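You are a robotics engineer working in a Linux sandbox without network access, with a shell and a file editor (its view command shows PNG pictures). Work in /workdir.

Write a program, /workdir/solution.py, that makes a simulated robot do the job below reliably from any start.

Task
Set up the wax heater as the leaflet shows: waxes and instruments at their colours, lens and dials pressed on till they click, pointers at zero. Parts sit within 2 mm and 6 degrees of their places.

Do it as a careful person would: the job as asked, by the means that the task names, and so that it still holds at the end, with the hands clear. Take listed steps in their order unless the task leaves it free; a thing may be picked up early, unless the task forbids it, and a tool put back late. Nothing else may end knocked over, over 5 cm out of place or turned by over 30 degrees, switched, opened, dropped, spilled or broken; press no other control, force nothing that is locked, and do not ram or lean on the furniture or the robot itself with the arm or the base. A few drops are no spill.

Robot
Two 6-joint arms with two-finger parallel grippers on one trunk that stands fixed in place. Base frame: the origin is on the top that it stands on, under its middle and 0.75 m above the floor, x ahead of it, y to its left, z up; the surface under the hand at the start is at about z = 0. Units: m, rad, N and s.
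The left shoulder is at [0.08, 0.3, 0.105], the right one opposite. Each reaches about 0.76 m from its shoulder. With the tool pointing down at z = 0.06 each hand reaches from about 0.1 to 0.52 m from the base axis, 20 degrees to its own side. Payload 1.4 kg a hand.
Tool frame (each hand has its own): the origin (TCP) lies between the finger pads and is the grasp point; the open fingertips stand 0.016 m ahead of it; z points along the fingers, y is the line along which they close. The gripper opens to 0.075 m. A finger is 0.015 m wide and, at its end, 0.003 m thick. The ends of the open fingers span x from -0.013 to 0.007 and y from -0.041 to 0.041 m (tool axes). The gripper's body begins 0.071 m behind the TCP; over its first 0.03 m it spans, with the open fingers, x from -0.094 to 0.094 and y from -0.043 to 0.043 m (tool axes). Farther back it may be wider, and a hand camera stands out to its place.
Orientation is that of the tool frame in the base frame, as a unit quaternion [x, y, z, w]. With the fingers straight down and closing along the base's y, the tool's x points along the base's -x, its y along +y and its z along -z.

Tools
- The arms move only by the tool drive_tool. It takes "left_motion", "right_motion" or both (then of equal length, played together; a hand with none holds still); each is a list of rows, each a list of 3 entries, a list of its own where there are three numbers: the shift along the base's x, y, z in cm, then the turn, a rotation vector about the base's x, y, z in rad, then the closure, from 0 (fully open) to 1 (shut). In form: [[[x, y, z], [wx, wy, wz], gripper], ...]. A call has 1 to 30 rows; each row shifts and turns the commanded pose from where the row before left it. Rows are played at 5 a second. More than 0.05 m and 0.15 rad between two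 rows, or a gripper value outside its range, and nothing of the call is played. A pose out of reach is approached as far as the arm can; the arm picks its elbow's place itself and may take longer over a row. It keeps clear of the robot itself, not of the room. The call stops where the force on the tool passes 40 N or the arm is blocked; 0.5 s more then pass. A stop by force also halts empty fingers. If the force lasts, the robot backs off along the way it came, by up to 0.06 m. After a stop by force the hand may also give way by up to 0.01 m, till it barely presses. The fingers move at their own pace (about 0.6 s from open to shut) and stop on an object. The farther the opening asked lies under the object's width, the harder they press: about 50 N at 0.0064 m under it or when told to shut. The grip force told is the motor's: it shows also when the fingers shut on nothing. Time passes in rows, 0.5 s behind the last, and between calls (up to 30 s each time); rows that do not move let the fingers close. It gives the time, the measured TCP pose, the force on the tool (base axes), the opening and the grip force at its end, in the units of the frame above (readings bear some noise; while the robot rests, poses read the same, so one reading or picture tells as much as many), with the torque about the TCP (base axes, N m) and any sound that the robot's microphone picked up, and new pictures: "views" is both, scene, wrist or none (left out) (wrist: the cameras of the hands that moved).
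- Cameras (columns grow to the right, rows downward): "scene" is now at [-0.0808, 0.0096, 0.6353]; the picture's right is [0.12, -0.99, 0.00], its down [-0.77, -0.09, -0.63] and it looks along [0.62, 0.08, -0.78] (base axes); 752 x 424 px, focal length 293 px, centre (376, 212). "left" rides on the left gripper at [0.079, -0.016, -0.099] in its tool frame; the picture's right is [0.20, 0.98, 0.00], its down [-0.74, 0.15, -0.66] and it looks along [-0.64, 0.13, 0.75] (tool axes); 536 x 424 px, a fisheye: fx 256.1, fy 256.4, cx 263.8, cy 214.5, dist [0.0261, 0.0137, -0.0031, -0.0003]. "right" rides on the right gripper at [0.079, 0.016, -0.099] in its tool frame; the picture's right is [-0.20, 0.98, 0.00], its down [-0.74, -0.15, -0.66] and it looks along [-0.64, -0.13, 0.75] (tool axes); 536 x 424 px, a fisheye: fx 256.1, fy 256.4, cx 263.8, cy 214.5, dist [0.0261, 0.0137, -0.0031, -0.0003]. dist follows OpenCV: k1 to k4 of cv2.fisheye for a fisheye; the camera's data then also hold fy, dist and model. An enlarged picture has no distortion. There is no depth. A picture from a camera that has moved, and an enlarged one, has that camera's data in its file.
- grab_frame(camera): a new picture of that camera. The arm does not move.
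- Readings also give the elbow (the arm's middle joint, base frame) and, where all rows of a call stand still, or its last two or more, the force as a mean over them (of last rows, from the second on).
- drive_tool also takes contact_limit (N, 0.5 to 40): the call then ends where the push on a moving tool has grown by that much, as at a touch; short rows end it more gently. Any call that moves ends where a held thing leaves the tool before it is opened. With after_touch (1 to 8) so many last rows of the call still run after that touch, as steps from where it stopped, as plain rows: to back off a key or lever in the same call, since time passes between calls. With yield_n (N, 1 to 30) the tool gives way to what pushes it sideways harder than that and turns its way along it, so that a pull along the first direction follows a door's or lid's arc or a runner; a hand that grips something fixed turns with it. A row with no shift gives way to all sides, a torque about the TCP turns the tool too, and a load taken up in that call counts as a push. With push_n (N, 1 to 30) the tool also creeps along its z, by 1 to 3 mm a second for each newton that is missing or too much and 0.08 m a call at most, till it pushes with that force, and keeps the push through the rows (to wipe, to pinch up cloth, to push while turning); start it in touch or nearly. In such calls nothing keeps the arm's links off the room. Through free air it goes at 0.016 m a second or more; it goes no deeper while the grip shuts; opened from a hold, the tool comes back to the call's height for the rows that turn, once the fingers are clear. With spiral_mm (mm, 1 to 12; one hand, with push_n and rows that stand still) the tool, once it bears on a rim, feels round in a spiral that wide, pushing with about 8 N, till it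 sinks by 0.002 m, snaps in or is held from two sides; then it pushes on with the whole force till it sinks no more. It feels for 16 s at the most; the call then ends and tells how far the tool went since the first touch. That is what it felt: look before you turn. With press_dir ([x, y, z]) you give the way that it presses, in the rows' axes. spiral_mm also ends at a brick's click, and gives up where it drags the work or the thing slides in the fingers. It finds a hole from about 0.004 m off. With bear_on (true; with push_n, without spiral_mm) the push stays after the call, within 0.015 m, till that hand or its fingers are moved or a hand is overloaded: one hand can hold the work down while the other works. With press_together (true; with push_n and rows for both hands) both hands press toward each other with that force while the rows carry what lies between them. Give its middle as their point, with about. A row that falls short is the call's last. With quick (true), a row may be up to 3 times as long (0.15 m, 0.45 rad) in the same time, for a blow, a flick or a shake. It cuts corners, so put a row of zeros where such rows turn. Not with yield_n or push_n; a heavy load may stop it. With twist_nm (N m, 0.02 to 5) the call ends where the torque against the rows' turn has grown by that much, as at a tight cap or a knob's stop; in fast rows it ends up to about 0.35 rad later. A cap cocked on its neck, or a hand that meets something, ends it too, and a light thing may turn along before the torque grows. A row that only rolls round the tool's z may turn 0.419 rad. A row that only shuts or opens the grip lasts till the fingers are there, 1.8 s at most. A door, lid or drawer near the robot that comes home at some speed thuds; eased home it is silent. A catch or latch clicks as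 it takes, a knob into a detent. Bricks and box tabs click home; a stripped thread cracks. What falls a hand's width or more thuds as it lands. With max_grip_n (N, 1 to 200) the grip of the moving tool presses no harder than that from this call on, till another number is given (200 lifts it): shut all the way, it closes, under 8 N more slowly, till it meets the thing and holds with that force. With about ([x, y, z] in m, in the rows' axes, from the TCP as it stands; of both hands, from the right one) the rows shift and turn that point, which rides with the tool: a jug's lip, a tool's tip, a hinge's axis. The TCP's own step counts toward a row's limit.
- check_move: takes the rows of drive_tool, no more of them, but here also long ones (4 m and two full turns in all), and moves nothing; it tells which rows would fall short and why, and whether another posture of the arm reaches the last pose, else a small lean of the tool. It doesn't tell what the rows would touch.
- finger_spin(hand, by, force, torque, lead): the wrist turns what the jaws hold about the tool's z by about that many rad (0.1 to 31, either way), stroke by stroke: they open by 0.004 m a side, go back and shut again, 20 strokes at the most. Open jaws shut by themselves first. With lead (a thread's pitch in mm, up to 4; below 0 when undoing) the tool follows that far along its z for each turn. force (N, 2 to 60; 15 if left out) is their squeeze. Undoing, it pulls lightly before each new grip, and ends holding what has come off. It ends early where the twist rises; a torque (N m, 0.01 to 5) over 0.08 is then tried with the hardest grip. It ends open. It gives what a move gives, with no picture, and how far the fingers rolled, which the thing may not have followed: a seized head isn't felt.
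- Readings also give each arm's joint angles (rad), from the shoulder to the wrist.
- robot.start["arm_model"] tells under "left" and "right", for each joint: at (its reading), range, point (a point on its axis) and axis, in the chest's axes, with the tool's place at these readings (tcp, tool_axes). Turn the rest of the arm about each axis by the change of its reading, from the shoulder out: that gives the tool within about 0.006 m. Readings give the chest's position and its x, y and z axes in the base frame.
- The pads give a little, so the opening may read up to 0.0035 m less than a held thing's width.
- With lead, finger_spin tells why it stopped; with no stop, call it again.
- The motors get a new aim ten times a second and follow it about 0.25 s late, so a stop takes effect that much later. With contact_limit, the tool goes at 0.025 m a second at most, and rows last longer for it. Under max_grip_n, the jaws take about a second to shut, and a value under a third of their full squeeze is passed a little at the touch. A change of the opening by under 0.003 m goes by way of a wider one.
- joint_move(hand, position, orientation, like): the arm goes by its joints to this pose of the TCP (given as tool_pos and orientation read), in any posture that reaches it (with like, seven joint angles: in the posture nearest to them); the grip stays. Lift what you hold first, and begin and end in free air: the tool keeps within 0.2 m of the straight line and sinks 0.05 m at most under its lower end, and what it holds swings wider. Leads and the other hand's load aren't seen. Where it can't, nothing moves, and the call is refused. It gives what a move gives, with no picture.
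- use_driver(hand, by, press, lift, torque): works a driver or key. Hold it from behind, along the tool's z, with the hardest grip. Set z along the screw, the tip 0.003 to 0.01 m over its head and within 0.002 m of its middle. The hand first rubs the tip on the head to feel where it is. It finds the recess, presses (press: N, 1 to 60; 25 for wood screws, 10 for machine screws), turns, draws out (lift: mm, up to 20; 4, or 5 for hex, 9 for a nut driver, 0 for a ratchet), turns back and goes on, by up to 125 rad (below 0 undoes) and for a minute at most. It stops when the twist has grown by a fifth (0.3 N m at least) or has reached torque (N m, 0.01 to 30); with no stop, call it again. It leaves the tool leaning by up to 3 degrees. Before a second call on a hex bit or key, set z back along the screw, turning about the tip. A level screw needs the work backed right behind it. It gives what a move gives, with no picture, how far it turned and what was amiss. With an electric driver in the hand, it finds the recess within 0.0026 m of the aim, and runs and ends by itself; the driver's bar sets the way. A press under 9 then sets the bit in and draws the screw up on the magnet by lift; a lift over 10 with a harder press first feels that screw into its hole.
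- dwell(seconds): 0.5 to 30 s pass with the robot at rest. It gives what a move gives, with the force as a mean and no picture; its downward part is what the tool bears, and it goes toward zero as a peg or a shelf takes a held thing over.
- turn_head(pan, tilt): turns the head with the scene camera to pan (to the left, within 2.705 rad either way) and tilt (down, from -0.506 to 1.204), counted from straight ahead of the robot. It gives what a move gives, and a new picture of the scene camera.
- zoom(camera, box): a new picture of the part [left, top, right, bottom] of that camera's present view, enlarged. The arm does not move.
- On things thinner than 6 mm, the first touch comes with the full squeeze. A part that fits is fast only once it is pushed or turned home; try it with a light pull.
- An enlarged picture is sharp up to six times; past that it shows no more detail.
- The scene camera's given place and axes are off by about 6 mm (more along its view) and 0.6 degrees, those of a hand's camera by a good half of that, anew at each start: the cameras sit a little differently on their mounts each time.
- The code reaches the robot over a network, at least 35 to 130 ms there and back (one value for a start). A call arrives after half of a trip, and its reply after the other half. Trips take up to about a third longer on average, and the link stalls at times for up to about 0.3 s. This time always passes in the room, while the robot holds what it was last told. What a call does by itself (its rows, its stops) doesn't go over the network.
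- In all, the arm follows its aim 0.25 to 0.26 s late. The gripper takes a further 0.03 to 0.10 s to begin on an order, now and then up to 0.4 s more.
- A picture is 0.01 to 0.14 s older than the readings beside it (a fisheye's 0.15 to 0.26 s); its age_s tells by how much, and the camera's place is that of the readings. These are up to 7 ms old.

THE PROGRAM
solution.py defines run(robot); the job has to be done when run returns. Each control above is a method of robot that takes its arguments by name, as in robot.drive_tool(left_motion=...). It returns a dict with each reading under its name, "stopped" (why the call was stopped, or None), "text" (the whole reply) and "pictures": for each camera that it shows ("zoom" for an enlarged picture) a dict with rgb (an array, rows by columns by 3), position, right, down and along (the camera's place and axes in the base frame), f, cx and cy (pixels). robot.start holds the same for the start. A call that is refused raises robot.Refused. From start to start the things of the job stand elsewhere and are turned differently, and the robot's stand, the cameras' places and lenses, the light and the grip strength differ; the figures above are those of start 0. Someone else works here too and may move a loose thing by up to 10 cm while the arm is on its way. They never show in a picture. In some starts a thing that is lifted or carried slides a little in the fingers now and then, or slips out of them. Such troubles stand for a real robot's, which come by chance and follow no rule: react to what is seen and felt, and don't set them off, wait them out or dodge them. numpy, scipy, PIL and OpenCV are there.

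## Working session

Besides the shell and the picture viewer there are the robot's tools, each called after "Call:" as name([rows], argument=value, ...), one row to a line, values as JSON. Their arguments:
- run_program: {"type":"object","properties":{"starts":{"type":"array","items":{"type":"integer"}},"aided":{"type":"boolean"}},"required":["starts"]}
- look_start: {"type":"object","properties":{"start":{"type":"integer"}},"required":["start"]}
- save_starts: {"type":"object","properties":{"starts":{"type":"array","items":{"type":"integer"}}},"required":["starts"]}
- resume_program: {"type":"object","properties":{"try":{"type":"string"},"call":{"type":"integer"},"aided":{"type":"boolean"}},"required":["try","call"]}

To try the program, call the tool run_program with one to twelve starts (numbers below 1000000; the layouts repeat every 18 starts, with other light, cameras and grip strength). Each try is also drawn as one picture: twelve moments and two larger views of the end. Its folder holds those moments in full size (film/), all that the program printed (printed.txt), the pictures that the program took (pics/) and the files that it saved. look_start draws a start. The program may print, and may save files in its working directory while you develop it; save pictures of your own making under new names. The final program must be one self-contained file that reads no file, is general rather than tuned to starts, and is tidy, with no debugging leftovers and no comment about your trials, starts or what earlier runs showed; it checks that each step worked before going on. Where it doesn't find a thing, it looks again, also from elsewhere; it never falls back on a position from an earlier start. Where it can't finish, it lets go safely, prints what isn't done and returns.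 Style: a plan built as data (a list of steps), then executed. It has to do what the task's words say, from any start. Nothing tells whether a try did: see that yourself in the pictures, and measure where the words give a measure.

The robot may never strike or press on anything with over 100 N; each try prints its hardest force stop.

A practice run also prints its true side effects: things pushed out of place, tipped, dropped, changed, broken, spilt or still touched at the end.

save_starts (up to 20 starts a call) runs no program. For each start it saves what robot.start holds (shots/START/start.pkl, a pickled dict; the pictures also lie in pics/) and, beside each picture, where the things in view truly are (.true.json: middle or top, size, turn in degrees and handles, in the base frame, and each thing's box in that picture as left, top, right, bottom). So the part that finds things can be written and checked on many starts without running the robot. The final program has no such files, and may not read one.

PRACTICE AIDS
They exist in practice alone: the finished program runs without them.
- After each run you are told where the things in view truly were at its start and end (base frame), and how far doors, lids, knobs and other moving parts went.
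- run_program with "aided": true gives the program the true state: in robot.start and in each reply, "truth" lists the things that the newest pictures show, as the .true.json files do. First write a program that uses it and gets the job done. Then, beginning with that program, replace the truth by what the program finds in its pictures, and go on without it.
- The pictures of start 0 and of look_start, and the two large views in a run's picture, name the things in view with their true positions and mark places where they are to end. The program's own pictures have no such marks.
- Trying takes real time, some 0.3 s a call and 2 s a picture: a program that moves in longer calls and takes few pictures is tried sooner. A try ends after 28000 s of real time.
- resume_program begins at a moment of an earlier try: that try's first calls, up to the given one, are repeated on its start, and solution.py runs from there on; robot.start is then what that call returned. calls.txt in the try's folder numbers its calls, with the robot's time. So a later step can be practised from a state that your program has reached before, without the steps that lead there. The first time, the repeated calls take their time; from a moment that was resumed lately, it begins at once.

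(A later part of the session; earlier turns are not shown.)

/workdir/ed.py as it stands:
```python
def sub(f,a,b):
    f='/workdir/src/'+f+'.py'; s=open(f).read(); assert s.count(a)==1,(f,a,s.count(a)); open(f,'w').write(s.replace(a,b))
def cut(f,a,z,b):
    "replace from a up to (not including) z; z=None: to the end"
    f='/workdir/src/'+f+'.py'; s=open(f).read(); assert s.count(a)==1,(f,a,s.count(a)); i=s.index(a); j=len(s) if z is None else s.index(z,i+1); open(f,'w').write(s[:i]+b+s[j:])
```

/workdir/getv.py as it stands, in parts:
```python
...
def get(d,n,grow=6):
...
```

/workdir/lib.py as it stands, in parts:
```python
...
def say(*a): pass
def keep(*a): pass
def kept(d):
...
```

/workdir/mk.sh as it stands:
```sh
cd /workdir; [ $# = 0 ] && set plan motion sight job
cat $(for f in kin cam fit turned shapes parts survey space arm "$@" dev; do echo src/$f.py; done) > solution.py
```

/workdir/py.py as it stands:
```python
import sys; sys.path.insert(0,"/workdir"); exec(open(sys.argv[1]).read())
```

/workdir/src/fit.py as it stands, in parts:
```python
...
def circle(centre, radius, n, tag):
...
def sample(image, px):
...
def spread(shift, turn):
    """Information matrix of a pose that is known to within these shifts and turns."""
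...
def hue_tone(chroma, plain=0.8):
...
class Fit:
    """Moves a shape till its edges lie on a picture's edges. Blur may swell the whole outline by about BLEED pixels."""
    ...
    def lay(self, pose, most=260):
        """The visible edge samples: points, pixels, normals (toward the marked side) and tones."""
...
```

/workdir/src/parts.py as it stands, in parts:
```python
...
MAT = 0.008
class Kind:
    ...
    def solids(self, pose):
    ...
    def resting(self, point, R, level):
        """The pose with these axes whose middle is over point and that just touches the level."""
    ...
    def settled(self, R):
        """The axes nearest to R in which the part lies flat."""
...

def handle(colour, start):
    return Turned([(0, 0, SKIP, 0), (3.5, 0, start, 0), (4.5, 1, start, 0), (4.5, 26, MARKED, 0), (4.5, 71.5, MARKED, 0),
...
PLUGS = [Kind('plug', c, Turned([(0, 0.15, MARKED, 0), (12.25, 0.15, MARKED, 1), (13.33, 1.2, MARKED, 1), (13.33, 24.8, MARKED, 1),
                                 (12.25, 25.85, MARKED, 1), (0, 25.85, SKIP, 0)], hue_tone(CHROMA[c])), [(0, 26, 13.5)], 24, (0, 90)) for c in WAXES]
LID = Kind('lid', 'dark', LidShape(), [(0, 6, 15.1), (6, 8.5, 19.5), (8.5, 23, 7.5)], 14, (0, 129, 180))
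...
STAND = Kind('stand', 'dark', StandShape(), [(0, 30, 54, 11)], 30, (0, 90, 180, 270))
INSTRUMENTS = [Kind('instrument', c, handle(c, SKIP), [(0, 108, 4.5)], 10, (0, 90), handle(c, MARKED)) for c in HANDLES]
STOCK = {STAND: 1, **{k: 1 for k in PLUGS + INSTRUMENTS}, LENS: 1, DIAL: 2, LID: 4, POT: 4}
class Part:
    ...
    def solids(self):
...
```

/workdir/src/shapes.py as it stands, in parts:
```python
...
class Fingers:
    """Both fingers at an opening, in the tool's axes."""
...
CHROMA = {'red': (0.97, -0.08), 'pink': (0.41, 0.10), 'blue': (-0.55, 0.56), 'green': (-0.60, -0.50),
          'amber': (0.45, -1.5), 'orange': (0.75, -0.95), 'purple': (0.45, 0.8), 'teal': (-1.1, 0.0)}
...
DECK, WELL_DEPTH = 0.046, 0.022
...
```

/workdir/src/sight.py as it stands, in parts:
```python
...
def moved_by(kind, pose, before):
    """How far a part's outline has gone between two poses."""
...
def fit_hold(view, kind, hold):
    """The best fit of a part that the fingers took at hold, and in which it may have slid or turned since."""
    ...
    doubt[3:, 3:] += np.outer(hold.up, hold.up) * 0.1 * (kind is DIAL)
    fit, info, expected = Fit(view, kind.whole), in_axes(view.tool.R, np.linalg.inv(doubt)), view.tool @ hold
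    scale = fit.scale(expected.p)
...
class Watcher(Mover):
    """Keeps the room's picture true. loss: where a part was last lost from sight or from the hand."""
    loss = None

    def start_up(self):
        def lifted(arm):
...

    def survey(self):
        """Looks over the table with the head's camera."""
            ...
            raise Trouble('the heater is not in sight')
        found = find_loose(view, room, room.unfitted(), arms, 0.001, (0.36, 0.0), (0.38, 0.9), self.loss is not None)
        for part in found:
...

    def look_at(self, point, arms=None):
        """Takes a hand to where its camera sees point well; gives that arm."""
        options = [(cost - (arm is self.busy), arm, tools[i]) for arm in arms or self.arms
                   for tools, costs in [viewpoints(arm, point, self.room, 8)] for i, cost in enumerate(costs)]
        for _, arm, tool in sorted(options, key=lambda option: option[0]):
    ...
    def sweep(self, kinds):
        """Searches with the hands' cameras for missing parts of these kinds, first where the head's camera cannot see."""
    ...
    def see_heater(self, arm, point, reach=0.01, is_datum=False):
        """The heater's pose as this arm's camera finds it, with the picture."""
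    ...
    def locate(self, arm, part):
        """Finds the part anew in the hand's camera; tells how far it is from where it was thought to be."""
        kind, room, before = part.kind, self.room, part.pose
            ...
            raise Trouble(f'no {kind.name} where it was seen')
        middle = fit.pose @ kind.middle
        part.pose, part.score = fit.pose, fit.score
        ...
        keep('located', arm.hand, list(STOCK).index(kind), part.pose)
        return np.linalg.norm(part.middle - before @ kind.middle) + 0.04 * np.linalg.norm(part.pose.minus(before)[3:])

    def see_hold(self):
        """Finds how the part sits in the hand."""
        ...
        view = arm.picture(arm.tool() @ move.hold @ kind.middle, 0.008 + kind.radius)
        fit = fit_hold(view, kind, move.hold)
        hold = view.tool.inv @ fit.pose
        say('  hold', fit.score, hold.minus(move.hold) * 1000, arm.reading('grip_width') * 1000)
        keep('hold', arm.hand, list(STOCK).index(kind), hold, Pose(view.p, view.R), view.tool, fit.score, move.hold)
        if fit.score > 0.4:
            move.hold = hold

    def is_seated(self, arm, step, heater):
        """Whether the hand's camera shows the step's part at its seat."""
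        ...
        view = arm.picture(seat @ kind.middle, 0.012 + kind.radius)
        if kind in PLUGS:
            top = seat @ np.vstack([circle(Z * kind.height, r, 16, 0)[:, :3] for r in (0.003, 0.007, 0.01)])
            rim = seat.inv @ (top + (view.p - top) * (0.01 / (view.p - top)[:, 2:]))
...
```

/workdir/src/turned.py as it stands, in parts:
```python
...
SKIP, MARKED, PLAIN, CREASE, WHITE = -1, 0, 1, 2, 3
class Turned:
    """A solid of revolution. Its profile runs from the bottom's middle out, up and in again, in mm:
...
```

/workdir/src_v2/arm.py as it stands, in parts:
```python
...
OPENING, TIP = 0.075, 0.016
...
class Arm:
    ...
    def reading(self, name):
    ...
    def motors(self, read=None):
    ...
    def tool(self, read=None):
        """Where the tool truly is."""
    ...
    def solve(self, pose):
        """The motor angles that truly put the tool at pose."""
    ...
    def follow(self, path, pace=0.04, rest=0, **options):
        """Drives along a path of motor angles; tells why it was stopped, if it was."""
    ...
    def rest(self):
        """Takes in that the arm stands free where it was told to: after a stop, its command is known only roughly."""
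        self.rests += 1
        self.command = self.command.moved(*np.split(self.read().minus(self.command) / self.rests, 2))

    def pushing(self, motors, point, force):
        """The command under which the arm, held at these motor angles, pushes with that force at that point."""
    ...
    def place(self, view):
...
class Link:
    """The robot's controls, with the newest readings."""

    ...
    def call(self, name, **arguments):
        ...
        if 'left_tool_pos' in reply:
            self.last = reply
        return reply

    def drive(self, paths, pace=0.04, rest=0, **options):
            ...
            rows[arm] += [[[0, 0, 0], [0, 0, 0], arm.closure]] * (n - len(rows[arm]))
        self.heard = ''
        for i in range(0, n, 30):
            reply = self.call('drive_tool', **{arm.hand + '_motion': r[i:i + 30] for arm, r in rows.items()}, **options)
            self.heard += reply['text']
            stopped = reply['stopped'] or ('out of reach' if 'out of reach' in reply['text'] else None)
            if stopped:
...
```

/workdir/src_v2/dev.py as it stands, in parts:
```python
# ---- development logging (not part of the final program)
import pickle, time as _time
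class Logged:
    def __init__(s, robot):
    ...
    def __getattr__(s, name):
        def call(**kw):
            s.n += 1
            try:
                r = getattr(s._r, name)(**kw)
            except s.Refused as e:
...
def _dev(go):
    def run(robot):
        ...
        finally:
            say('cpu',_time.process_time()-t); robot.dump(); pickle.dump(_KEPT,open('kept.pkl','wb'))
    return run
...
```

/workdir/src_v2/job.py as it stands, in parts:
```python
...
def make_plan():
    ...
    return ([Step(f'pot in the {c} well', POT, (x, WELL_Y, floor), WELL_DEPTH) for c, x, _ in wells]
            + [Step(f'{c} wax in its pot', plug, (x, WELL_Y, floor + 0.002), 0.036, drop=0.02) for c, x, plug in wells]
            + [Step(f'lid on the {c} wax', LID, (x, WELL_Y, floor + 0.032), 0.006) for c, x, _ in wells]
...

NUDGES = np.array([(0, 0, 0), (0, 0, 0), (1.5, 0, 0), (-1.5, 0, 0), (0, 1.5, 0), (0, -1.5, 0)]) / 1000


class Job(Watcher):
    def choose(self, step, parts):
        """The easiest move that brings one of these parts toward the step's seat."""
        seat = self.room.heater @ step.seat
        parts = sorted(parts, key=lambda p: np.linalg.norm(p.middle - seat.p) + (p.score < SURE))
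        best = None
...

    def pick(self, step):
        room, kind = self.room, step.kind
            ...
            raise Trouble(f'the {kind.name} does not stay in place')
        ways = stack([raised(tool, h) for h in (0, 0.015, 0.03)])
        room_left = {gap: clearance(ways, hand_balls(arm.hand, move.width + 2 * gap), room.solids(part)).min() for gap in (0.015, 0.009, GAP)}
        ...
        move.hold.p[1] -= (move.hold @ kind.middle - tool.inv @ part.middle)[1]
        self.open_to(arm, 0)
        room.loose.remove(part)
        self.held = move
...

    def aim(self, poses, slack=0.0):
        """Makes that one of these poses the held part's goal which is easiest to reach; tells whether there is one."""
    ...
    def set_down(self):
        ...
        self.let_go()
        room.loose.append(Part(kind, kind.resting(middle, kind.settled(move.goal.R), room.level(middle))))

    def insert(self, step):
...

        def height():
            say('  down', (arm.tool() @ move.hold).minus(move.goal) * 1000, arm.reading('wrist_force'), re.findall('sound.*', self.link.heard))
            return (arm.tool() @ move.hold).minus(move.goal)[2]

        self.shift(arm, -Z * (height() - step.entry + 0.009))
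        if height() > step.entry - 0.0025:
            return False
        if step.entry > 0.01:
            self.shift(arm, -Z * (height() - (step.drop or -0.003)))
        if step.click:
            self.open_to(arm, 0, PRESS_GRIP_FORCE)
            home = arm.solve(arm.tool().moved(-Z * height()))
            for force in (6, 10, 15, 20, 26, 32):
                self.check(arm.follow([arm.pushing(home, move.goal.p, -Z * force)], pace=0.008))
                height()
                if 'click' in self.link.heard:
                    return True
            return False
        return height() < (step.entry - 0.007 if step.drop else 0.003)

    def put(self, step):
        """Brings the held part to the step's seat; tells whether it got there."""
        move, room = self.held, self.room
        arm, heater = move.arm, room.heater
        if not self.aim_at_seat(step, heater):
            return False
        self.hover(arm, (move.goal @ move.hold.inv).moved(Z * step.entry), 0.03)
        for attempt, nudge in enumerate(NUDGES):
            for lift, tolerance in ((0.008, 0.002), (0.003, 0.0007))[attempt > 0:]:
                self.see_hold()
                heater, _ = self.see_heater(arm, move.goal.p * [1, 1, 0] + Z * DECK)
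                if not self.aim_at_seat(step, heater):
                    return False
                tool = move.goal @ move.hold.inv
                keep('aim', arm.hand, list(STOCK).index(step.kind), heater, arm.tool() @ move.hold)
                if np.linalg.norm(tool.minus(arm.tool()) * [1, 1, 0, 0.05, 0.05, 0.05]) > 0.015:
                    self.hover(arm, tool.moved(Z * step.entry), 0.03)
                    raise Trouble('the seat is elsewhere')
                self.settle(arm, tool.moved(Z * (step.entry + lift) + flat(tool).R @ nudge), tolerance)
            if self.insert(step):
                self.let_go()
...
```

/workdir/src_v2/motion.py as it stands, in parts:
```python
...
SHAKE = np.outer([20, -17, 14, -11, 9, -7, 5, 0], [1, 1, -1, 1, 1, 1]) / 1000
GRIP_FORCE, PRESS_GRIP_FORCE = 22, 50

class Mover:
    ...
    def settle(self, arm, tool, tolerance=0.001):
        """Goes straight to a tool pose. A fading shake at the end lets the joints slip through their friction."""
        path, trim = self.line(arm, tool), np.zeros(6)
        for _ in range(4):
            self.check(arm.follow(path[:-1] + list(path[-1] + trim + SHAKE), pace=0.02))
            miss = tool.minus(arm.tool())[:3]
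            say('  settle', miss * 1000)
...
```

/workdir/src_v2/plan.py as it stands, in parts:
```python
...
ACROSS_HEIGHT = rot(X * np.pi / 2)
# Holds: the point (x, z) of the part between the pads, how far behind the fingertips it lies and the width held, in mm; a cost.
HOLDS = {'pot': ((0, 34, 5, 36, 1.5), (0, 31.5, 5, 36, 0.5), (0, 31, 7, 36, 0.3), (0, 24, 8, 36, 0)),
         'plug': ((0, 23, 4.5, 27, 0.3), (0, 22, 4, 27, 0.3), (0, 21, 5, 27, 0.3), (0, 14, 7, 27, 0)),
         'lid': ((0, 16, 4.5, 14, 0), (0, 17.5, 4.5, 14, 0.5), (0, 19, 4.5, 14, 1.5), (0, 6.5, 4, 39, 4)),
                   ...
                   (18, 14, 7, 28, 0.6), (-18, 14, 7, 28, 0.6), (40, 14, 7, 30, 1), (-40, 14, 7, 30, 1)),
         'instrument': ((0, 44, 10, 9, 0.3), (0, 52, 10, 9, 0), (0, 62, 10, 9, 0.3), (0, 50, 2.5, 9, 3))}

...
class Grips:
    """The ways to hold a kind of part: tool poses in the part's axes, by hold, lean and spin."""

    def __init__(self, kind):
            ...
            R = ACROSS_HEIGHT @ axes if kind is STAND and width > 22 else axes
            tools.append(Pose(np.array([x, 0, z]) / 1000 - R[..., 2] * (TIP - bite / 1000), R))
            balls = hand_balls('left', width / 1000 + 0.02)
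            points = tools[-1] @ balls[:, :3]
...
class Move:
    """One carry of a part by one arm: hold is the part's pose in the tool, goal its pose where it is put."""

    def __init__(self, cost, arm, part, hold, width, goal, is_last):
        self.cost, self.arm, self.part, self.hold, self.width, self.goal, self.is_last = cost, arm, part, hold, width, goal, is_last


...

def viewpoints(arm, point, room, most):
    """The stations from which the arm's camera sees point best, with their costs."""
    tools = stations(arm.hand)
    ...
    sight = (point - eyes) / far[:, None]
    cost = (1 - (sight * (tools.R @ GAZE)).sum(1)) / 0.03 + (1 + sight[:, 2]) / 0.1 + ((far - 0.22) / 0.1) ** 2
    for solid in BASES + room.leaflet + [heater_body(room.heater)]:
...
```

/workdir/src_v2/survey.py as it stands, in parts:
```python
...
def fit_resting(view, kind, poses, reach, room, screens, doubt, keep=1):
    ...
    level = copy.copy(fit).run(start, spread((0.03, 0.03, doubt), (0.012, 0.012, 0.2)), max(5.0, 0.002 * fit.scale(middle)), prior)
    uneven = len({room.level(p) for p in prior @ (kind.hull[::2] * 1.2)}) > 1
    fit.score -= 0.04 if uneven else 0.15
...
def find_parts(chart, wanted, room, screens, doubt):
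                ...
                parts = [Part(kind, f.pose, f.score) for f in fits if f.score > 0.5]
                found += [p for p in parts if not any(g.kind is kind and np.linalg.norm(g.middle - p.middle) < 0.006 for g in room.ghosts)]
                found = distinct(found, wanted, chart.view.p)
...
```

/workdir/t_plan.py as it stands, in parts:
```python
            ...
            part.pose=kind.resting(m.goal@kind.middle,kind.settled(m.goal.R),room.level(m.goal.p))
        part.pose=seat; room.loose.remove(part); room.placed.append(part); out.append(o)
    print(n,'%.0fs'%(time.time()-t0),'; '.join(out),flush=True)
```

```bash
cd /workdir && cat > /tmp/d.py <<'E'
from getv import *
K=kept('runs/013_start2'); ims=[]
for n,n0 in ((2187,2181),(2227,2222),(2231,2222),(2241,2222)):
    v,p=get('013_start2',n); h0=[k for k in K if k[0]==n0 and k[1]=='hold'][0][8]; kind=list(STOCK)[v.k[3]]
    v.mask=v.blank()
    for f in Fingers(v.width).both: v.paint(v.mask,v.tool@f.rings.reshape(-1,3),2+0.006*v.f[0])
    F=Fit(v,kind.whole); P,u,nn,t=F.lay(v.tool@h0)
    im=(255*(v.rgb[:,:,::-1]/255)**0.6).astype(np.uint8); s=2; im=cv2.resize(im,None,fx=s,fy=s,interpolation=cv2.INTER_CUBIC)
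    for a in u[::3]: cv2.circle(im,tuple(np.round((a+.5)*s).astype(int)),1,(0,255,0),-1)
    for z in (0,26,71.5,78,90,108): cv2.circle(im,tuple(np.round((v.project(v.tool@h0@(Z*z/1000))+.5)*s).astype(int)),3,(0,0,255),-1)
    ims.append(im[200:1060,380:700]); print(v.f,h0.p*1000,h0.up)
tile(ims,4,'/tmp/t.png',1)
E
python3 py.py /tmp/d.py
```

```text
[439.2 439.2] [17.5713 -0.1751 55.5651] [-0.342   0.0032 -0.9397]
[462.3 462.3] [ 9.6048  0.0386 56.6684] [-0.1745 -0.0007 -0.9847]
[443.2 443.2] [ 9.6048  0.0386 56.6684] [-0.1745 -0.0007 -0.9847]
[419.7 419.7] [ 9.6048  0.0386 56.6684] [-0.1745 -0.0007 -0.9847]
```

View /tmp/t.png

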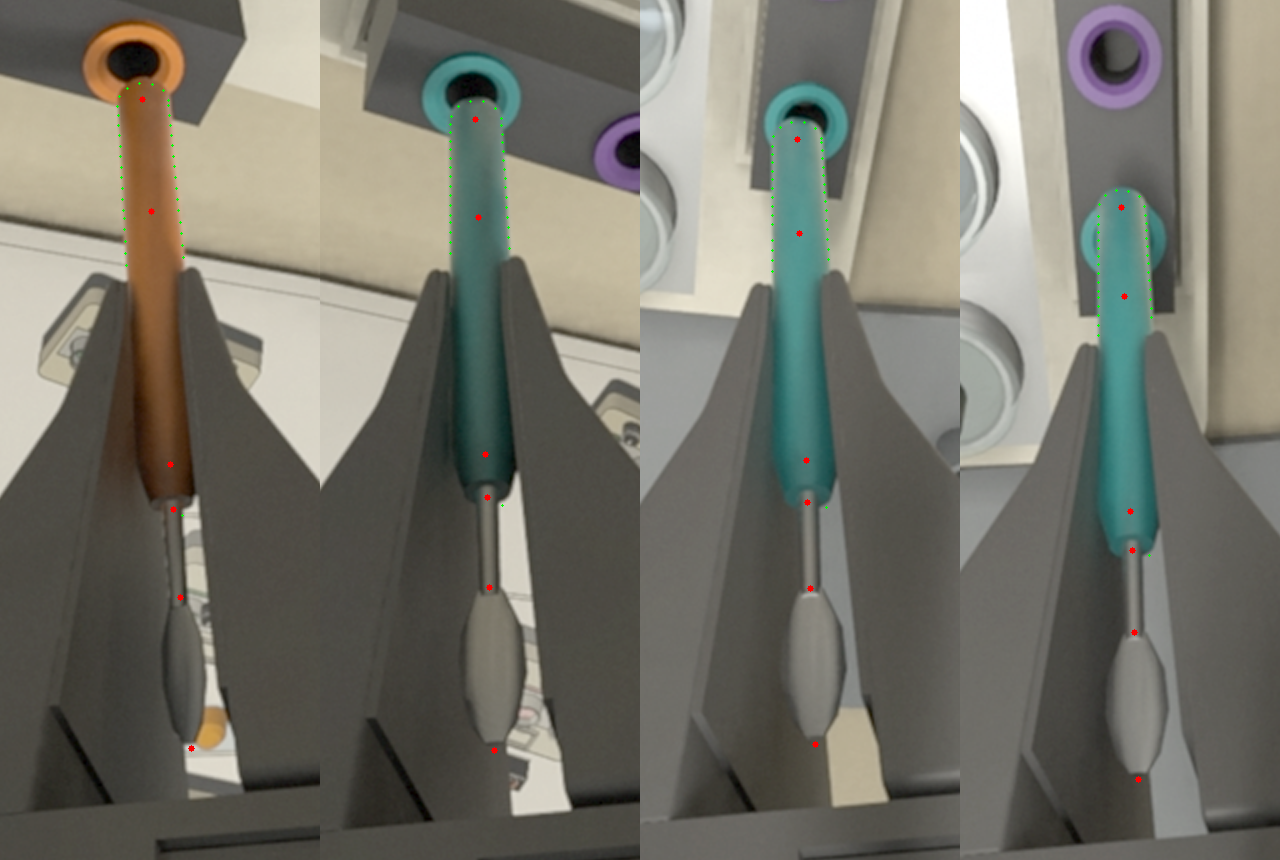

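```bash
cd /workdir && cat > /tmp/e.py <<'E'
from ed import *
cut('parts','def handle','POT = ','''def instrument(colour, is_whole):
    """Its outline: the whole of it, or the part of the handle that shows above a holder."""
    low, steel = (MARKED, PLAIN) if is_whole else (SKIP, SKIP)
    return Turned([(0, 0, SKIP, 0), (3.5, 0, low, 0), (4.5, 1, low, 0), (4.5, 26, MARKED, 0), (4.5, 71.5, MARKED, 0), (2.7, 78, MARKED, 0),
                   (1.2, 78.01, steel, 0), (1.2, 90, SKIP, 0), (1.4, 106.5, steel, 0), (1.2, 107.5, steel, 0), (0, 107.5, SKIP, 0)],
                  hue_tone(CHROMA[colour], 3 if is_whole else 0.8), 0.0008)


''')
sub('parts',"handle(c, SKIP), [(0, 108, 4.5)], 10, (0, 90), handle(c, MARKED))","instrument(c, False), [(0, 108, 4.5)], 10, (0, 90), instrument(c, True))")
sub('sight','''    fit, info, expected = Fit(view, kind.whole)''','''    view.mask = None if kind in INSTRUMENTS else view.mask
    fit, info, expected = Fit(view, kind.whole)''')
E
python3 py.py /tmp/e.py; python3 holderr.py 013_start2 instrument
```

```text
2184 instrument 0.65 [-0.8 -1.2  0.1] tilt 1 1 [ 0.7  0.3 -0.2 -2.  -1.4  0.7]
2188 instrument 0.65 [ 0.7 -0.3 -0.6] tilt 1 1 [ 1.3  0.4 -0.7 -2.8  2.2  1. ]
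2225 instrument 0.69 [-1.  -2.   0.6] tilt 1 1 [ 0.1  0.1  0.8  0.2 10.1 -0. ]
2228 instrument 0.58 [-0.4 -1.3  0.3] tilt 1 2 [ 0.3  0.1  1.   0.1 15.7 -0. ]
2232 instrument 0.60 [-2.1 -0.9  0.8] tilt 13 11 [ 0.7 -0.3  1.3 -4.9 38.   1. ]
2235 instrument 0.56 [-0.3 -0.6 -0.5] tilt 15 14 [ 1.8 -0.3 -0.4  6.2 24.6 -1.2]
2242 instrument 0.58 [-2.  -0.6  1. ] tilt 21 20 [ 0.5 -0.4  1.2 -3.4 35.1  0.7]
2251 instrument 0.58 [-1.6 -0.8  0.8] tilt 21 20 [ 0.5 -0.4  1.2 -2.5 34.8  0.5]
2259 instrument 0.61 [-2.  -1.2  0.9] tilt 24 23 [ 0.4 -0.4  1.2 -3.  33.9  0.6]
2266 instrument 0.57 [-2.1 -1.2  0.3] tilt 20 19 [ 0.4 -0.4  1.2 -4.1 30.4  0.8]
2273 instrument 0.56 [-1.4 -1.5  1.3] tilt 22 20 [ 0.4 -0.4  1.2 -4.  28.2  0.8]
instrument 11 [-1.2 -1.   0.5] [0.9 0.5 0.6]
```

```bash
cd /workdir && sed -i 's/(1.4, 106.5, steel, 0), (1.2, 107.5, steel, 0), (0, 107.5, SKIP, 0)/(1.4, 106.2, steel, 0), (1.2, 107.1, steel, 0), (0, 107.1, SKIP, 0)/' src/parts.py && cat > t_slide.py <<'E'
# usage: t_slide.py RUN call... : can fit_hold recover from a wrong prior?
from getv import *
import time
np.set_printoptions(precision=1)
run=sys.argv[1];K=kept('runs/'+run)
for n in map(int,sys.argv[2:]):
    v,p=get(run,n); kind=list(STOCK)[v.k[3]]; v.mask=v.blank()
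    for f in Fingers(v.width).both: v.paint(v.mask,v.tool@f.rings.reshape(-1,3),2+0.006*v.f[0])
    h=v.tool.inv@fit_hold(v,kind,v.k[8]).pose; piv=Pose(Z*0.009); out=[];t=time.time()
    for d,a in (((0,0,-3),0),((0,0,-7),0),((3,0,-2),0),((-4,0,0),0),((0,0,0),.12),((0,0,-2),-.25),((0,0,0),.4)):
        f=fit_hold(v,kind,piv.moved(np.array(d)/1000,Y*a)@piv.inv@h); e=(v.tool.inv@f.pose).minus(h)
        out.append('%.1f,%.1f/%.0f(%.2f)'%(e[0]*1000,e[2]*1000,np.degrees(e[4]),f.score))
    print(n,kind.name[:4],*out,'%.1fs'%((time.time()-t)/7))
E
python3 t_slide.py 013_start2 48 76 158 191 237 321 347 425 514 823 881 2155 2183 2224
```

```text
48 pot 0.0,-0.0/0(0.86) 0.1,-0.1/0(0.86) 0.0,-0.0/0(0.86) -0.0,0.0/-0(0.86) 0.0,-0.1/0(0.86) 0.6,-0.6/2(0.68) 0.4,-1.9/-1(0.66) 0.1s
76 pot 0.0,-0.0/-0(0.86) 0.0,-0.1/-0(0.86) 0.0,-0.0/-0(0.86) 0.0,-0.0/-0(0.86) 0.0,-0.1/-0(0.86) 0.6,-0.8/1(0.73) -0.0,0.0/-0(0.87) 0.1s
158 pot 0.0,-0.0/0(0.87) 0.0,-0.1/0(0.87) 0.0,-0.0/0(0.87) -0.0,0.0/-0(0.87) 0.0,-0.0/0(0.87) 0.0,-0.0/0(0.87) -0.0,0.0/-0(0.87) 0.1s
191 plug 1.0,-1.6/-0(0.84) 1.0,-1.5/-0(0.84) 1.0,-1.5/-0(0.84) -0.0,0.0/0(0.83) 0.7,-1.0/-0(0.84) 0.6,-0.9/-0(0.84) 1.1,-2.4/-2(0.70) 0.1s
237 plug -0.0,0.1/0(0.73) 0.1,-0.2/-0(0.73) -0.0,0.1/0(0.74) -0.0,0.0/-0(0.72) -0.2,0.4/0(0.74) 0.4,-2.2/-6(0.73) 0.1,-0.3/-0(0.72) 0.3s
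321 lid 0.1,-0.1/-0(0.80) 0.1,-0.1/-0(0.80) 0.1,-0.2/-0(0.80) -0.0,0.0/0(0.80) 0.0,-0.1/-0(0.80) 0.0,-0.1/-0(0.80) 0.0,-0.0/-0(0.80) 0.2s
347 lid 0.1,-0.1/-0(0.67) 0.1,-0.3/-0(0.66) 0.0,-0.1/-0(0.67) -0.0,0.0/-0(0.67) 0.1,-0.1/-0(0.67) 0.0,-0.1/-0(0.67) 0.1,-0.1/-0(0.67) 0.4s
425 lens 0.0,0.0/0(0.85) 0.9,-1.3/0(0.83) 0.9,-1.3/0(0.84) -0.7,1.1/0(0.88) 0.1,0.6/6(0.85) -0.1,-1.6/-14(0.81) 4.6,-3.8/23(0.58) 0.1s
514 lens 0.3,-0.3/0(0.91) 2.0,-2.8/0(0.86) 0.2,-0.3/0(0.91) -0.5,0.8/0(0.90) 1.1,-0.7/6(0.86) 1.1,-3.3/-14(0.89) 5.4,-4.8/23(0.57) 0.1s
823 dial -0.0,0.0/-0(0.85) 0.2,-0.2/0(0.84) -0.0,0.0/-0(0.85) -0.1,0.1/-0(0.85) -0.0,0.0/0(0.85) -0.0,0.0/-0(0.85) -0.0,0.0/-0(0.85) 0.1s
881 dial -0.0,0.0/-0(0.87) 0.1,-0.1/0(0.86) -0.0,0.0/-0(0.87) -0.1,0.1/-0(0.87) -0.0,0.0/0(0.87) -0.1,0.1/-0(0.87) -0.2,0.2/-0(0.88) 0.2s
2155 stan 0.0,-0.1/0(0.71) 0.3,-0.3/0(0.65) 0.0,-0.0/0(0.71) 0.0,-0.0/0(0.71) -0.2,0.2/-0(0.67) 1.5,-1.5/1(0.58) -0.9,1.7/-1(0.67) 0.1s
2183 inst 0.3,-1.0/-1(0.64) 0.3,-1.0/-1(0.64) 0.1,0.0/1(0.64) -0.0,0.4/1(0.64) -0.1,0.2/0(0.64) -0.6,1.1/1(0.62) 0.3,-1.0/-1(0.65) 0.2s
2224 inst 0.3,-0.8/-1(0.69) 0.4,-0.8/-1(0.69) 0.1,0.1/0(0.61) -0.2,0.4/1(0.66) 1.3,-2.9/-1(0.67) 0.9,-1.8/2(0.64) 0.6,-1.5/-1(0.69) 0.2s
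```

```bash
cd /workdir && cat > /tmp/e.py <<'E'
from ed import *
# arm
sub('arm',"        self.rests += 1\n","        self.rests = min(self.rests + 1, 6)\n")
sub('arm','''"""The robot's controls, with the newest readings."""''','''"""The robot's controls, with the newest readings and the sounds heard."""''')
sub('arm',"""            self.last = reply
        return reply""","""            self.last = reply
        self.heard += str(reply.get('heard', ''))
        return reply""")
sub('arm',"        self.heard = ''\n        for i","        for i")
sub('arm',"            self.heard += reply['text']\n","")
# motion
sub('motion','GRIP_FORCE, PRESS_GRIP_FORCE = 22, 50','GRIP_FORCE, FIRM_GRIP_FORCE = 22, 45')
cut('motion',"        path, trim = self.line(arm, tool), np.zeros(6)","            miss = tool","""        path, trim, shake = self.line(arm, tool), np.zeros(6), SHAKE
        for _ in range(4):
            stopped = arm.follow(path[:-1] + list(path[-1] + trim + shake), pace=0.02)
            if stopped == 'out of reach':
                shake = shake / 2
            else:
                self.check(stopped)
""")
# plan
sub('plan',"(0, 50, 2.5, 9, 3))}","(0, 50, None, 9, 3))}")
sub('plan',"the width held, in mm; a cost.\n","the width held, in mm; a cost.\n# None: as deep as the table lets the fingertips go when the part lies on it.\n")
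sub('plan','''            tools.append(Pose(np.array([x, 0, z]) / 1000 - R[..., 2] * (TIP - bite / 1000), R))
''','''            if bite is None:
                steep = np.abs(np.sin(LEANS))[:, None, None]
                bite, cost = (3.1 - 6 * np.sqrt(1 - steep ** 2)) / np.maximum(steep, 0.6), np.where(steep[..., 0] > 0.6, cost, np.inf)
            tools.append(Pose(np.array([x, 0, z]) / 1000 - R[..., 2] * (TIP - bite / 1000), R))
''')
sub('plan','''        if kind in PLUGS:
            flipped''','''        if kind in INSTRUMENTS:
            self.cost += np.interp(np.degrees(LEANS), (-20, 0, 10, 20), (7, 1.5, 0.5, 0))[:, None]
        if kind in PLUGS:
            flipped''')
sub('plan','''"""The ways to hold a kind of part: tool poses in the part's axes, by hold, lean and spin."""''','''"""The ways to hold a kind of part: tool poses in the part's axes, by hold, lean and spin.
    An instrument is held so that the hand's camera does not see it end on."""''')
sub('plan','''def viewpoints(arm, point, room, most):
    """The stations from which the arm's camera sees point best, with their costs."""''','''def viewpoints(arm, point, room, most, slant=0.0):
    """The stations from which the arm's camera sees point best, at about that angle to the vertical, with their costs."""''')
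sub('plan',"(1 + sight[:, 2]) / 0.1","np.abs(np.cos(slant) + sight[:, 2]) / 0.1")
sub('plan',"self.cost, self.arm, self.part, self.hold, self.width, self.goal, self.is_last = cost, arm, part, hold, width, goal, is_last","self.cost, self.arm, self.part, self.hold, self.width, self.goal, self.is_last = cost, arm, part, hold, width, goal, is_last\n        self.taken = hold")
sub('plan','''hold is the part's pose in the tool, goal its pose where it is put."""''','''hold is the part's pose in the tool, goal its pose where it is put.
    taken: the hold since the part was gripped or last slid."""''')
# survey
sub('survey',"if not any(g.kind is kind and np.linalg.norm(g.middle - p.middle) < 0.006 for g in room.ghosts)]","if sum(g.kind is kind and np.linalg.norm(g.middle - p.middle) < 0.012 for g in room.ghosts) < 2]")
sub('survey',"uneven = len({room.level(p) for p in prior @ (kind.hull[::2] * 1.2)}) > 1","uneven = len({room.level(p) for p in prior @ (kind.hull[::2] * 1.2)}) > 1 or room.level(middle) > MAT")
# sight
cut('sight','''    """Keeps the room's picture true.''','''    def start_up''','''    """Keeps the room's picture true. loss: where a part was last lost from sight or from the hand; gaze: the head's pan and tilt."""
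    loss, gaze = None, None

''')
cut('sight','''    def survey(self):''','''        found = find_loose(view, room, room.unfitted()''','''    def panorama(self, gaze):
        """The head camera's view, pieced together from enlarged tiles."""
        whole, tiles = View(self.link.call('turn_head', pan=gaze[0], tilt=gaze[1])['pictures']['scene']), []
        size = np.array(whole.rgb.shape[1::-1])
        for centre in [(u, v) for v in (-0.235, 0.215) for u in (-0.76, 0, 0.76)]:
            box = np.clip([whole.c + whole.f * (centre + s * size / 1800) for s in (-1, 1)], 0, size)
            tiles.append(View(self.link.call('zoom', camera='scene', box=box.ravel().tolist())['pictures']['zoom']))
        return stitch(tiles, 900)

    def survey(self):
        """Looks over the table with the head's camera."""
        self.park()
        room, arms = self.room, [b for arm in self.arms for b in bones(arm.hand, arm.motors() + arm.zero)]
        for gaze in [self.gaze] if self.gaze else [(0.0, 1.1), (0.0, 1.0), (0.25, 1.05), (-0.25, 1.05)]:
            view = self.panorama(gaze)
            if chart_room(view, room, arms):
                self.gaze = gaze
                break
        else:
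            raise Trouble('the heater is not in sight')
''')
sub('sight',"def look_at(self, point, arms=None):","def look_at(self, point, arms=None, slant=0.0):")
sub('sight',"viewpoints(arm, point, self.room, 8)]","viewpoints(arm, point, self.room, 8, slant)]")
sub('sight','''tells how far it is from where it was thought to be."""''','''tells whether it is there."""''')
cut('sight',"            room.loose.remove(part)\n","        middle = fit.pose @ kind.middle","            return False\n")
sub('sight',"        return np.linalg.norm(part.middle - before @ kind.middle) + 0.04 * np.linalg.norm(part.pose.minus(before)[3:])","        return True")
sub('sight',"fit = fit_hold(view, kind, move.hold)","fit = fit_hold(view, kind, move.taken)")
sub('sight',"hold.minus(move.hold) * 1000","hold.minus(move.taken) * 1000")
sub('sight',"fit.score, move.hold)","fit.score, move.taken)")
sub('sight',"            move.hold = hold\n","            move.hold, move.taken = hold, hold if moved_by(kind, hold, move.taken) > 0.004 else move.taken\n")
cut('sight',"    def is_seated",None,'''    def see_seat(self, arm, step, heater):
        """Whether the hand's camera shows the step's part in its seat; if not, the part where it shows near by, or None."""
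        kind, seat = step.kind, heater @ step.seat
        view = arm.picture(seat @ kind.middle, 0.014 + kind.radius)
        screens = [heater_body(heater.moved(-Z * 0.0005))] + [s for s in self.room.fitted(heater, step) if s.distance(seat @ kind.middle) > 0.012]
        if kind in PLUGS:
            top = seat @ np.vstack([circle(Z * kind.height, r, 16, 0)[:, :3] for r in (0.003, 0.007, 0.01)])
            rim = seat.inv @ (top + (view.p - top) * (0.008 / (view.p - top)[:, 2:]))
            top = top[(np.hypot(rim[:, 0], rim[:, 1]) < 0.014) & view.shows(top, view.project(top))]
            share = has_colour(chroma_of(sample(view.blurred(2), view.project(top)[None])[0]) - view.cast, kind.colour, 0.6).mean() if len(top) else 0
            say('  seated', step.name, len(top), share)
            return share > 0.6, None
        fit = fit_part(view, kind, [seat], 0.002, spread(0.002, 0.03), screens)
        off = np.abs((seat.inv @ fit.pose).minus(Pose(Z * 0)))
        say('  seated', step.name, fit.score, fit.seen, purity(fit, kind), (seat.inv @ fit.pose).minus(Pose(Z * 0)) * 1000)
        keep('inspect', arm.hand, list(STOCK).index(kind), seat, Pose(view.p, view.R), fit.pose)
        if fit.score > 0.55 and np.all(off < (0.003, 0.003, 0.003 if kind in INSTRUMENTS else 0.002, 0.08, 0.08, 0.07)):
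            return True, None
        turns = [Z * 0] + [rot(Z * a) @ X * 0.2 for a in np.arange(6) * np.pi / 3]
        poses = [seat.moved(Z * up, turn) for up in (0.003, step.entry) for turn in turns]
        fit = fit_part(view, kind, poses, 0.012, spread(0.006, 0.15), screens, 4)
        say('  askew', fit.score, (seat.inv @ fit.pose).minus(Pose(Z * 0)) * 1000)
        return False, Part(kind, fit.pose, fit.score) if fit.score * min(1, 0.3 + purity(fit, kind)) > 0.6 else None

    def review(self, steps, arm=None):
        """Takes in which of these steps' parts are in their seats. What seems not to be is looked at again from elsewhere."""
        room, found = self.room, {}
        for slant in (None, 0.5, 0.25)[arm is None:]:
            point = np.mean([room.heater @ step.seat.p for step in steps], 0) * [1, 1, 0] + Z * DECK
            arm = arm if slant is None else self.look_at(point, slant=slant)
            heater, _ = self.see_heater(arm, point)
            for step in list(steps):
                is_seated, part = self.see_seat(arm, step, heater)
                found[step] = part or found.get(step)
                if is_seated:
                    steps = [other for other in steps if other is not step]
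                    room.done += [step] * (step not in room.done)
            if not steps:
                return
        for step in steps:
            if step in room.done:
                room.done.remove(step)
                self.loss = room.heater @ step.seat.p
            if found[step] and room.missing()[step.kind] > 0:
                room.loose.append(found[step])
''')
# job
sub('job',"floor + 0.002), 0.036, drop=0.02)","floor + 0.004), 0.034, drop=0.018)")
sub('job',"NUDGES = np.array([(0, 0, 0), (0, 0, 0), (1.5, 0, 0), (-1.5, 0, 0), (0, 1.5, 0), (0, -1.5, 0)]) / 1000",
 "NUDGES = np.array([(0, 0, 0), (1.3, 0, 0), (-1.3, 0, 0), (0, 1.3, 0), (0, -1.3, 0), (2.6, 0, 0), (-2.6, 0, 0)]) / 1000\nMOST_CARRIES = 10")
cut('job',"    def pick(self, step):","        ways = stack([raised(tool, h)",'''    def approach(self, step):
        """Takes a hand over a part for the step, till its camera shows the part where the move expects it; gives the move."""
        room, kind = self.room, step.kind
        move = self.choose(step, [p for p in room.loose if p.kind is kind])
        part = move.part
        for _ in range(6):
            arm, before = move.arm, part.pose
            self.hover(arm, part.pose @ move.hold.inv, rise_of(kind))
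            if not 0.025 < arm.reading('grip_width') - move.width < 0.035:
                self.open_to(arm, move.width + 0.03)
            is_above = self.locate(arm, part)
            if not (is_above or self.locate(self.look_at(part.middle, [arm], 0.5), part)):
                room.loose.remove(part)
                room.ghosts.append(part)
                self.lose(part.middle)
                raise Trouble(f'no {kind.name} where it was seen')
            tool = part.pose @ move.hold.inv
            shift = np.linalg.norm(part.middle - before @ kind.middle) + 0.04 * np.linalg.norm(part.pose.minus(before)[3:])
            if shift > 0.012 or np.isinf(efforts(arm, stack([tool]), move.width, room.solids(part), give=0.001)[0]) or not self.allows(arm, tool):
                move = self.choose(step, [part])
            elif shift < 0.006:
                if not is_above:
                    self.hover(arm, tool, rise_of(kind))
                return move
        raise Trouble(f'the {kind.name} does not stay in place')

    def pick(self, step):
        move, room, kind = self.approach(step), self.room, step.kind
        arm, part = move.arm, move.part
        tool = part.pose @ move.hold.inv
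''')
cut('job',"        self.open_to(arm, 0)\n","    def aim(self",'''        self.open_to(arm, 0, FIRM_GRIP_FORCE if step.click else GRIP_FORCE)
        self.held, move.taken = move, move.hold
        say('  gripped', arm.reading('grip_width') * 1000, arm.reading('grip_force'))
        if not self.holds():
            self.held = None
            self.open_to(arm, max(move.width, arm.reading('grip_width')) + 2 * gap)
            raise Trouble(f'the {kind.name} is not in the hand')
        room.loose.remove(part)
        self.check(self.withdraw(arm))

''')
sub('job',"""        room.loose.append(Part(kind, kind.resting(middle, kind.settled(move.goal.R), room.level(middle))))
""","""        if kind in INSTRUMENTS and move.goal.up[2] > 0.5:
            self.lose(middle)
        else:
            room.loose.append(Part(kind, kind.resting(middle, kind.settled(move.goal.R), room.level(middle))))
""")
cut('job',"        def height():",None,'''        def height():
            say('  down', (arm.tool() @ move.hold).minus(move.goal) * 1000, arm.reading('wrist_force'), self.link.heard)
            return (arm.tool() @ move.hold).minus(move.goal)[2]

        self.link.heard = ''
        self.shift(arm, -Z * (height() - step.entry + 0.009))
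        if step.click:
            left = height()
            home = arm.solve(arm.tool().moved(-Z * min(left, 0.002)))
            for force in (6, 10, 15, 22) if left < step.entry - 0.0015 else (6,):
                if 'snap' not in self.link.heard:
                    self.check(arm.follow([arm.pushing(home, move.goal.p, -Z * force)], pace=0.008))
                    height()
            return 'snap' in self.link.heard
        left = height()
        if step.entry > 0.01 and left < step.entry - 0.0025:
            self.shift(arm, -Z * (left - (step.drop or -0.003)))
            left = height()
        return left < (step.entry - 0.007 if step.drop else 0.003)

    def put(self, step):
        """Brings the held part to the step's seat; tells whether it was let go there."""
        move, room = self.held, self.room
        arm = move.arm

        def over(lift, nudge=Z * 0):
            tool = move.goal @ move.hold.inv
            return tool.moved(Z * (step.entry + lift) + flat(tool).R @ nudge)

        def is_aimed():
            heater, _ = self.see_heater(arm, move.goal.p * [1, 1, 0] + Z * DECK)
            keep('aim', arm.hand, list(STOCK).index(step.kind), heater, arm.tool() @ move.hold)
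            return self.aim_at_seat(step, heater)

        if not self.aim_at_seat(step, room.heater):
            return False
        for nudge in NUDGES:
            for _ in range(3):
                self.hover(arm, over(0), 0.025)
                self.see_hold()
                if not is_aimed():
                    return False
                if np.linalg.norm(over(0).minus(arm.tool()) * [1, 1, 0, 0.05, 0.05, 0.05]) < 0.01:
                    break
            self.settle(arm, over(0.006, nudge), 0.002)
            if not is_aimed():
                return False
            self.settle(arm, over(0.003, nudge), 0.0007)
            if self.insert(step):
                self.let_go()
                room.done.append(step)
                self.review([step], arm)
                return True
            self.check(arm.follow([arm.motors()] + self.line(arm, over(0.012)), pace=0.01))
        return False

    def lose(self, point):
        self.loss, self.is_stale = point, True

    def recover(self):
        """Brings the hand into free air. A part that has left it is lost; one that has turned in it is to be set down."""
        arm = self.busy
        if arm is None:
            return
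        if self.held and not self.holds():
            if arm.reading('grip_width') > 0.005:
                self.held.width, self.held.is_last = arm.reading('grip_width') + 0.001, False
                self.held.goal = arm.tool() @ self.held.hold
            else:
                self.held = None
                self.lose(arm.tool().p)
        if clearance(stack([arm.tool()]), hand_balls(arm.hand, 0.04), self.room.solids())[0] < 0.025:
            self.withdraw(arm)

    def on_show(self):
        """The steps done whose parts are not under a lid."""
        lids = [step.seat.p for step in self.room.done if step.kind is LID]
        return [s for s in self.room.done if s.kind is LID or not any(np.allclose(s.seat.p[:2], lid[:2]) for lid in lids)]

    def take_stock(self, plan, kind):
        """Looks for all that is not in its place, a part of this kind first of all: it may have fallen into a seat."""
        self.is_stale = False
        self.survey()
        if self.loss is not None and np.linalg.norm((self.loss - self.room.heater.p)[:2]) < 0.17:
            open_seats = [s for s in plan if s.kind is kind and not s.click and s not in self.room.done and self.room.missing()[kind] > 0]
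            if open_seats or self.on_show():
                self.review(self.on_show() + open_seats)
        self.sweep(STOCK)

    def carry(self, plan, step):
        """Brings a part for the step to its seat, or a stage nearer."""
        if self.held and self.held.part.kind is not step.kind:
            return self.set_down()
        if not self.held and (self.is_stale or not any(p.kind is step.kind for p in self.room.loose)):
            return self.take_stock(plan, step.kind)
        if not self.held:
            self.pick(step)
        if not (self.held.is_last and self.put(step)):
            self.set_down()

    def work(self, plan):
        """Does the first step that is not done, again and again, till a last look finds all in place."""
        carries = {step: 0 for step in plan + [None]}
        while True:
            step = next((step for step in plan if step not in self.room.done), None)
            carries[step] += 1
            if carries[step] > MOST_CARRIES:
                raise Trouble(f'gave up on the {step.name}' if step else 'no last look at the heater')
            say('STEP', step and step.name, self.link.last['clock'])
            try:
                if step:
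                    self.carry(plan, step)
                    continue
                self.review(self.on_show())
                if len(self.room.done) == len(plan):
                    return
            except Trouble as trouble:
                say('TROUBLE', trouble)
                self.recover()

    def finish(self):
        """Sets down what is held and draws the hands back."""
        for _ in range(3):
            try:
                if self.held:
                    self.set_down()
                return self.park()
            except Trouble:
                self.recover()


def run(robot):
    job, plan = Job(robot), make_plan()
    try:
        job.start_up()
        job.work(plan)
    except (Trouble, robot.Refused) as trouble:
        print('Stopped:', trouble)
    job.finish()
    left = [step.name for step in plan if step not in job.room.done]
    print('Not done: ' + ', '.join(left) if left else 'The wax heater is set up.')
''')
sub('job',"class Job(Watcher):\n",'''class Job(Watcher):
    """Carries out a plan. is_stale: whether something is no longer where it was last seen."""
    is_stale = False

''')
sub('dev',"            s.n += 1\n","            s.n += 1\n            if s.n > CAP: raise SystemError('call cap')\n")
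sub('dev',"import pickle, time as _time\n","import pickle, time as _time, resource\nCAP = 1000\n")
sub('dev',"say('cpu',_time.process_time()-t)","say('cpu',_time.process_time()-t,'MB',resource.getrusage(0).ru_maxrss//1000)")
E
python3 py.py /tmp/e.py && sh mk.sh && python3 -c "
from lib import *
for k in STOCK: g=GRIPS(k); print(k.name,np.isfinite(g.cost).sum(),g.tools.p.shape)
print(GRIPS(INSTRUMENTS[0]).cost[3,:,0].round(1))
"; cat t_plan.py; cat mock.py | head -50
```

```text
stand 630 (10, 36, 2, 3)
plug 6912 (4, 36, 48, 3)
plug 6912 (4, 36, 48, 3)
plug 6912 (4, 36, 48, 3)
plug 6912 (4, 36, 48, 3)
instrument 3120 (4, 36, 24, 3)
instrument 3120 (4, 36, 24, 3)
instrument 3120 (4, 36, 24, 3)
lens 2592 (3, 36, 24, 3)
dial 2592 (3, 36, 24, 3)
lid 1872 (4, 36, 24, 3)
pot 3456 (4, 36, 24, 3)
[inf inf inf 10. 10. 10. 10. 10. 10. 10. 10. 10. 10. 10. inf inf inf inf inf inf inf  3.  3.  3.  3.  3.  3.  3.  3.  3.  3.  3. inf inf inf inf]
from lib import *
import time,pickle
class FakeArm:
    def __init__(s,h): s.hand=h; s.zero=np.zeros(6)
    solve=Arm.solve
def room_of(n):
    f=f'/tmp/room{n}.pkl'; ks=list(STOCK)
    v,log=pano(n); r=[r for a,k,r in log if a=='turn_head'][0]
    room=Room(); chart=chart_room(v,room,[b for h in SIDE for b in bones(h,np.delete(r[h+'_joint angles'],2))])
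    if not os.path.exists(f): pickle.dump([(ks.index(p.kind),p.pose.p,p.pose.R,p.score) for p in find_parts(chart,STOCK,room,[heater_body(room.heater)],0.001)],open(f,'wb'))
    room.loose=[Part(ks[k],Pose(p,R),s) for k,p,R,s in pickle.load(open(f,'rb')) if s>0.55]
    return room
SEATS=[(POT,(x,WELL_Y,.024),0) for x in WELL_X]+[(k,(x,WELL_Y,.026),.02) for k,x in zip(PLUGS,WELL_X)]+[(LID,(x,WELL_Y,.057),0) for x in WELL_X]+[(LENS,STUB,0)]+[(DIAL,p,0) for p in SHAFTS]+[(STAND,(0,FRAME_Y,DECK),0)]+[(k,(x,FRAME_Y,.05),0) for k,x in zip(INSTRUMENTS,RING_X)]
lean=lambda T:int(np.degrees(np.arccos(-T.up[2])))
if __name__=='__main__':
  arms=[FakeArm(h) for h in SIDE]
  for n in sys.argv[1:]:
    room=room_of(int(n)); out=[]; t0=time.time()
    for kind,p,slack in SEATS:
        seat=room.heater@Pose(p); c=[q for q in room.loose if q.kind is kind]
        if not c: continue
        part=c[0]; o=kind.name[:4]
        for hop in range(5):
            m=plan_move(arms,room,part,seat,slack,False)
            if m is None or m.cost>8: m=plan_move(arms,room,part,seat,slack,True)
            if m is None: o+=' NONE'+str(part.pose.p.round(2)); break
            o+=' %s%.0f(%d,%d)'%(m.arm.hand[0],m.cost,lean(part.pose@m.hold.inv),lean(m.goal@m.hold.inv))
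            if m.is_last: break
            part.pose=kind.resting(m.goal@kind.middle,kind.settled(m.goal.R),room.level(m.goal.p))
        part.pose=seat; room.loose.remove(part); room.placed.append(part); out.append(o)
    print(n,'%.0fs'%(time.time()-t0),'; '.join(out),flush=True)
import sys,pickle,json,runpy,os,numpy as np
sys.path.insert(0,'/workdir/src')
from kin import *
class Mock:
    class Refused(Exception): pass
    def __init__(s,n):
        s.start=pickle.load(open(f'/workdir/shots/{n}/start.pkl','rb')); s.start['truth']=json.load(open(f'/workdir/shots/{n}/pics/000_scene.true.json'))['things']
        s.P={h:[np.array(s.start[h+'_tool_pos']),Rotation.from_quat(s.start[h+'_orientation']).as_matrix()] for h in SIDE}; s.t=0
    def rep(s):
        r=dict(s.start); r['clock']=s.t; r['pictures']=dict(r['pictures']); r['pictures']['zoom']=r['pictures']['scene']
        for h,(p,R) in s.P.items():
            r[h+'_tool_pos']=list(p); r[h+'_orientation']=list(Rotation.from_matrix(R).as_quat())
            q=ik(h,p,R); r[h+'_joint angles']=list(np.insert(q,2,0))
        return r
    def drive_tool(s,**kw):
        for h in SIDE:
            m=kw.get(h+'_motion')
            if not m: continue
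            assert len(m)<=30
            for d,w,g in m:
                assert np.linalg.norm(d)<=5 and np.linalg.norm(w)<=0.15 and 0<=g<=1
                s.P[h][0]=s.P[h][0]+np.array(d)/100; s.P[h][1]=rot(w)@s.P[h][1]
                if joint_margin(ik(h,*s.P[h]))<0: print('OUT OF REACH',h,s.P[h][0])
            n=len(m)
        s.t+=0.5+0.2*n
        return s.rep()
    def __getattr__(s,n): return lambda **kw: s.rep()
if __name__=='__main__':
    os.chdir('/tmp')
    for n in sys.argv[1:]:
        g=runpy.run_path('/workdir/solution.py'); g['Arm'].learn=lambda *a:None; g['run'](Mock(int(n)))
```

```bash
cd /workdir
free -m
```

```text
               total        used        free      shared  buff/cache   available
Mem:            3984         315        3635          13         257        3669
Swap:              0           0           0
```

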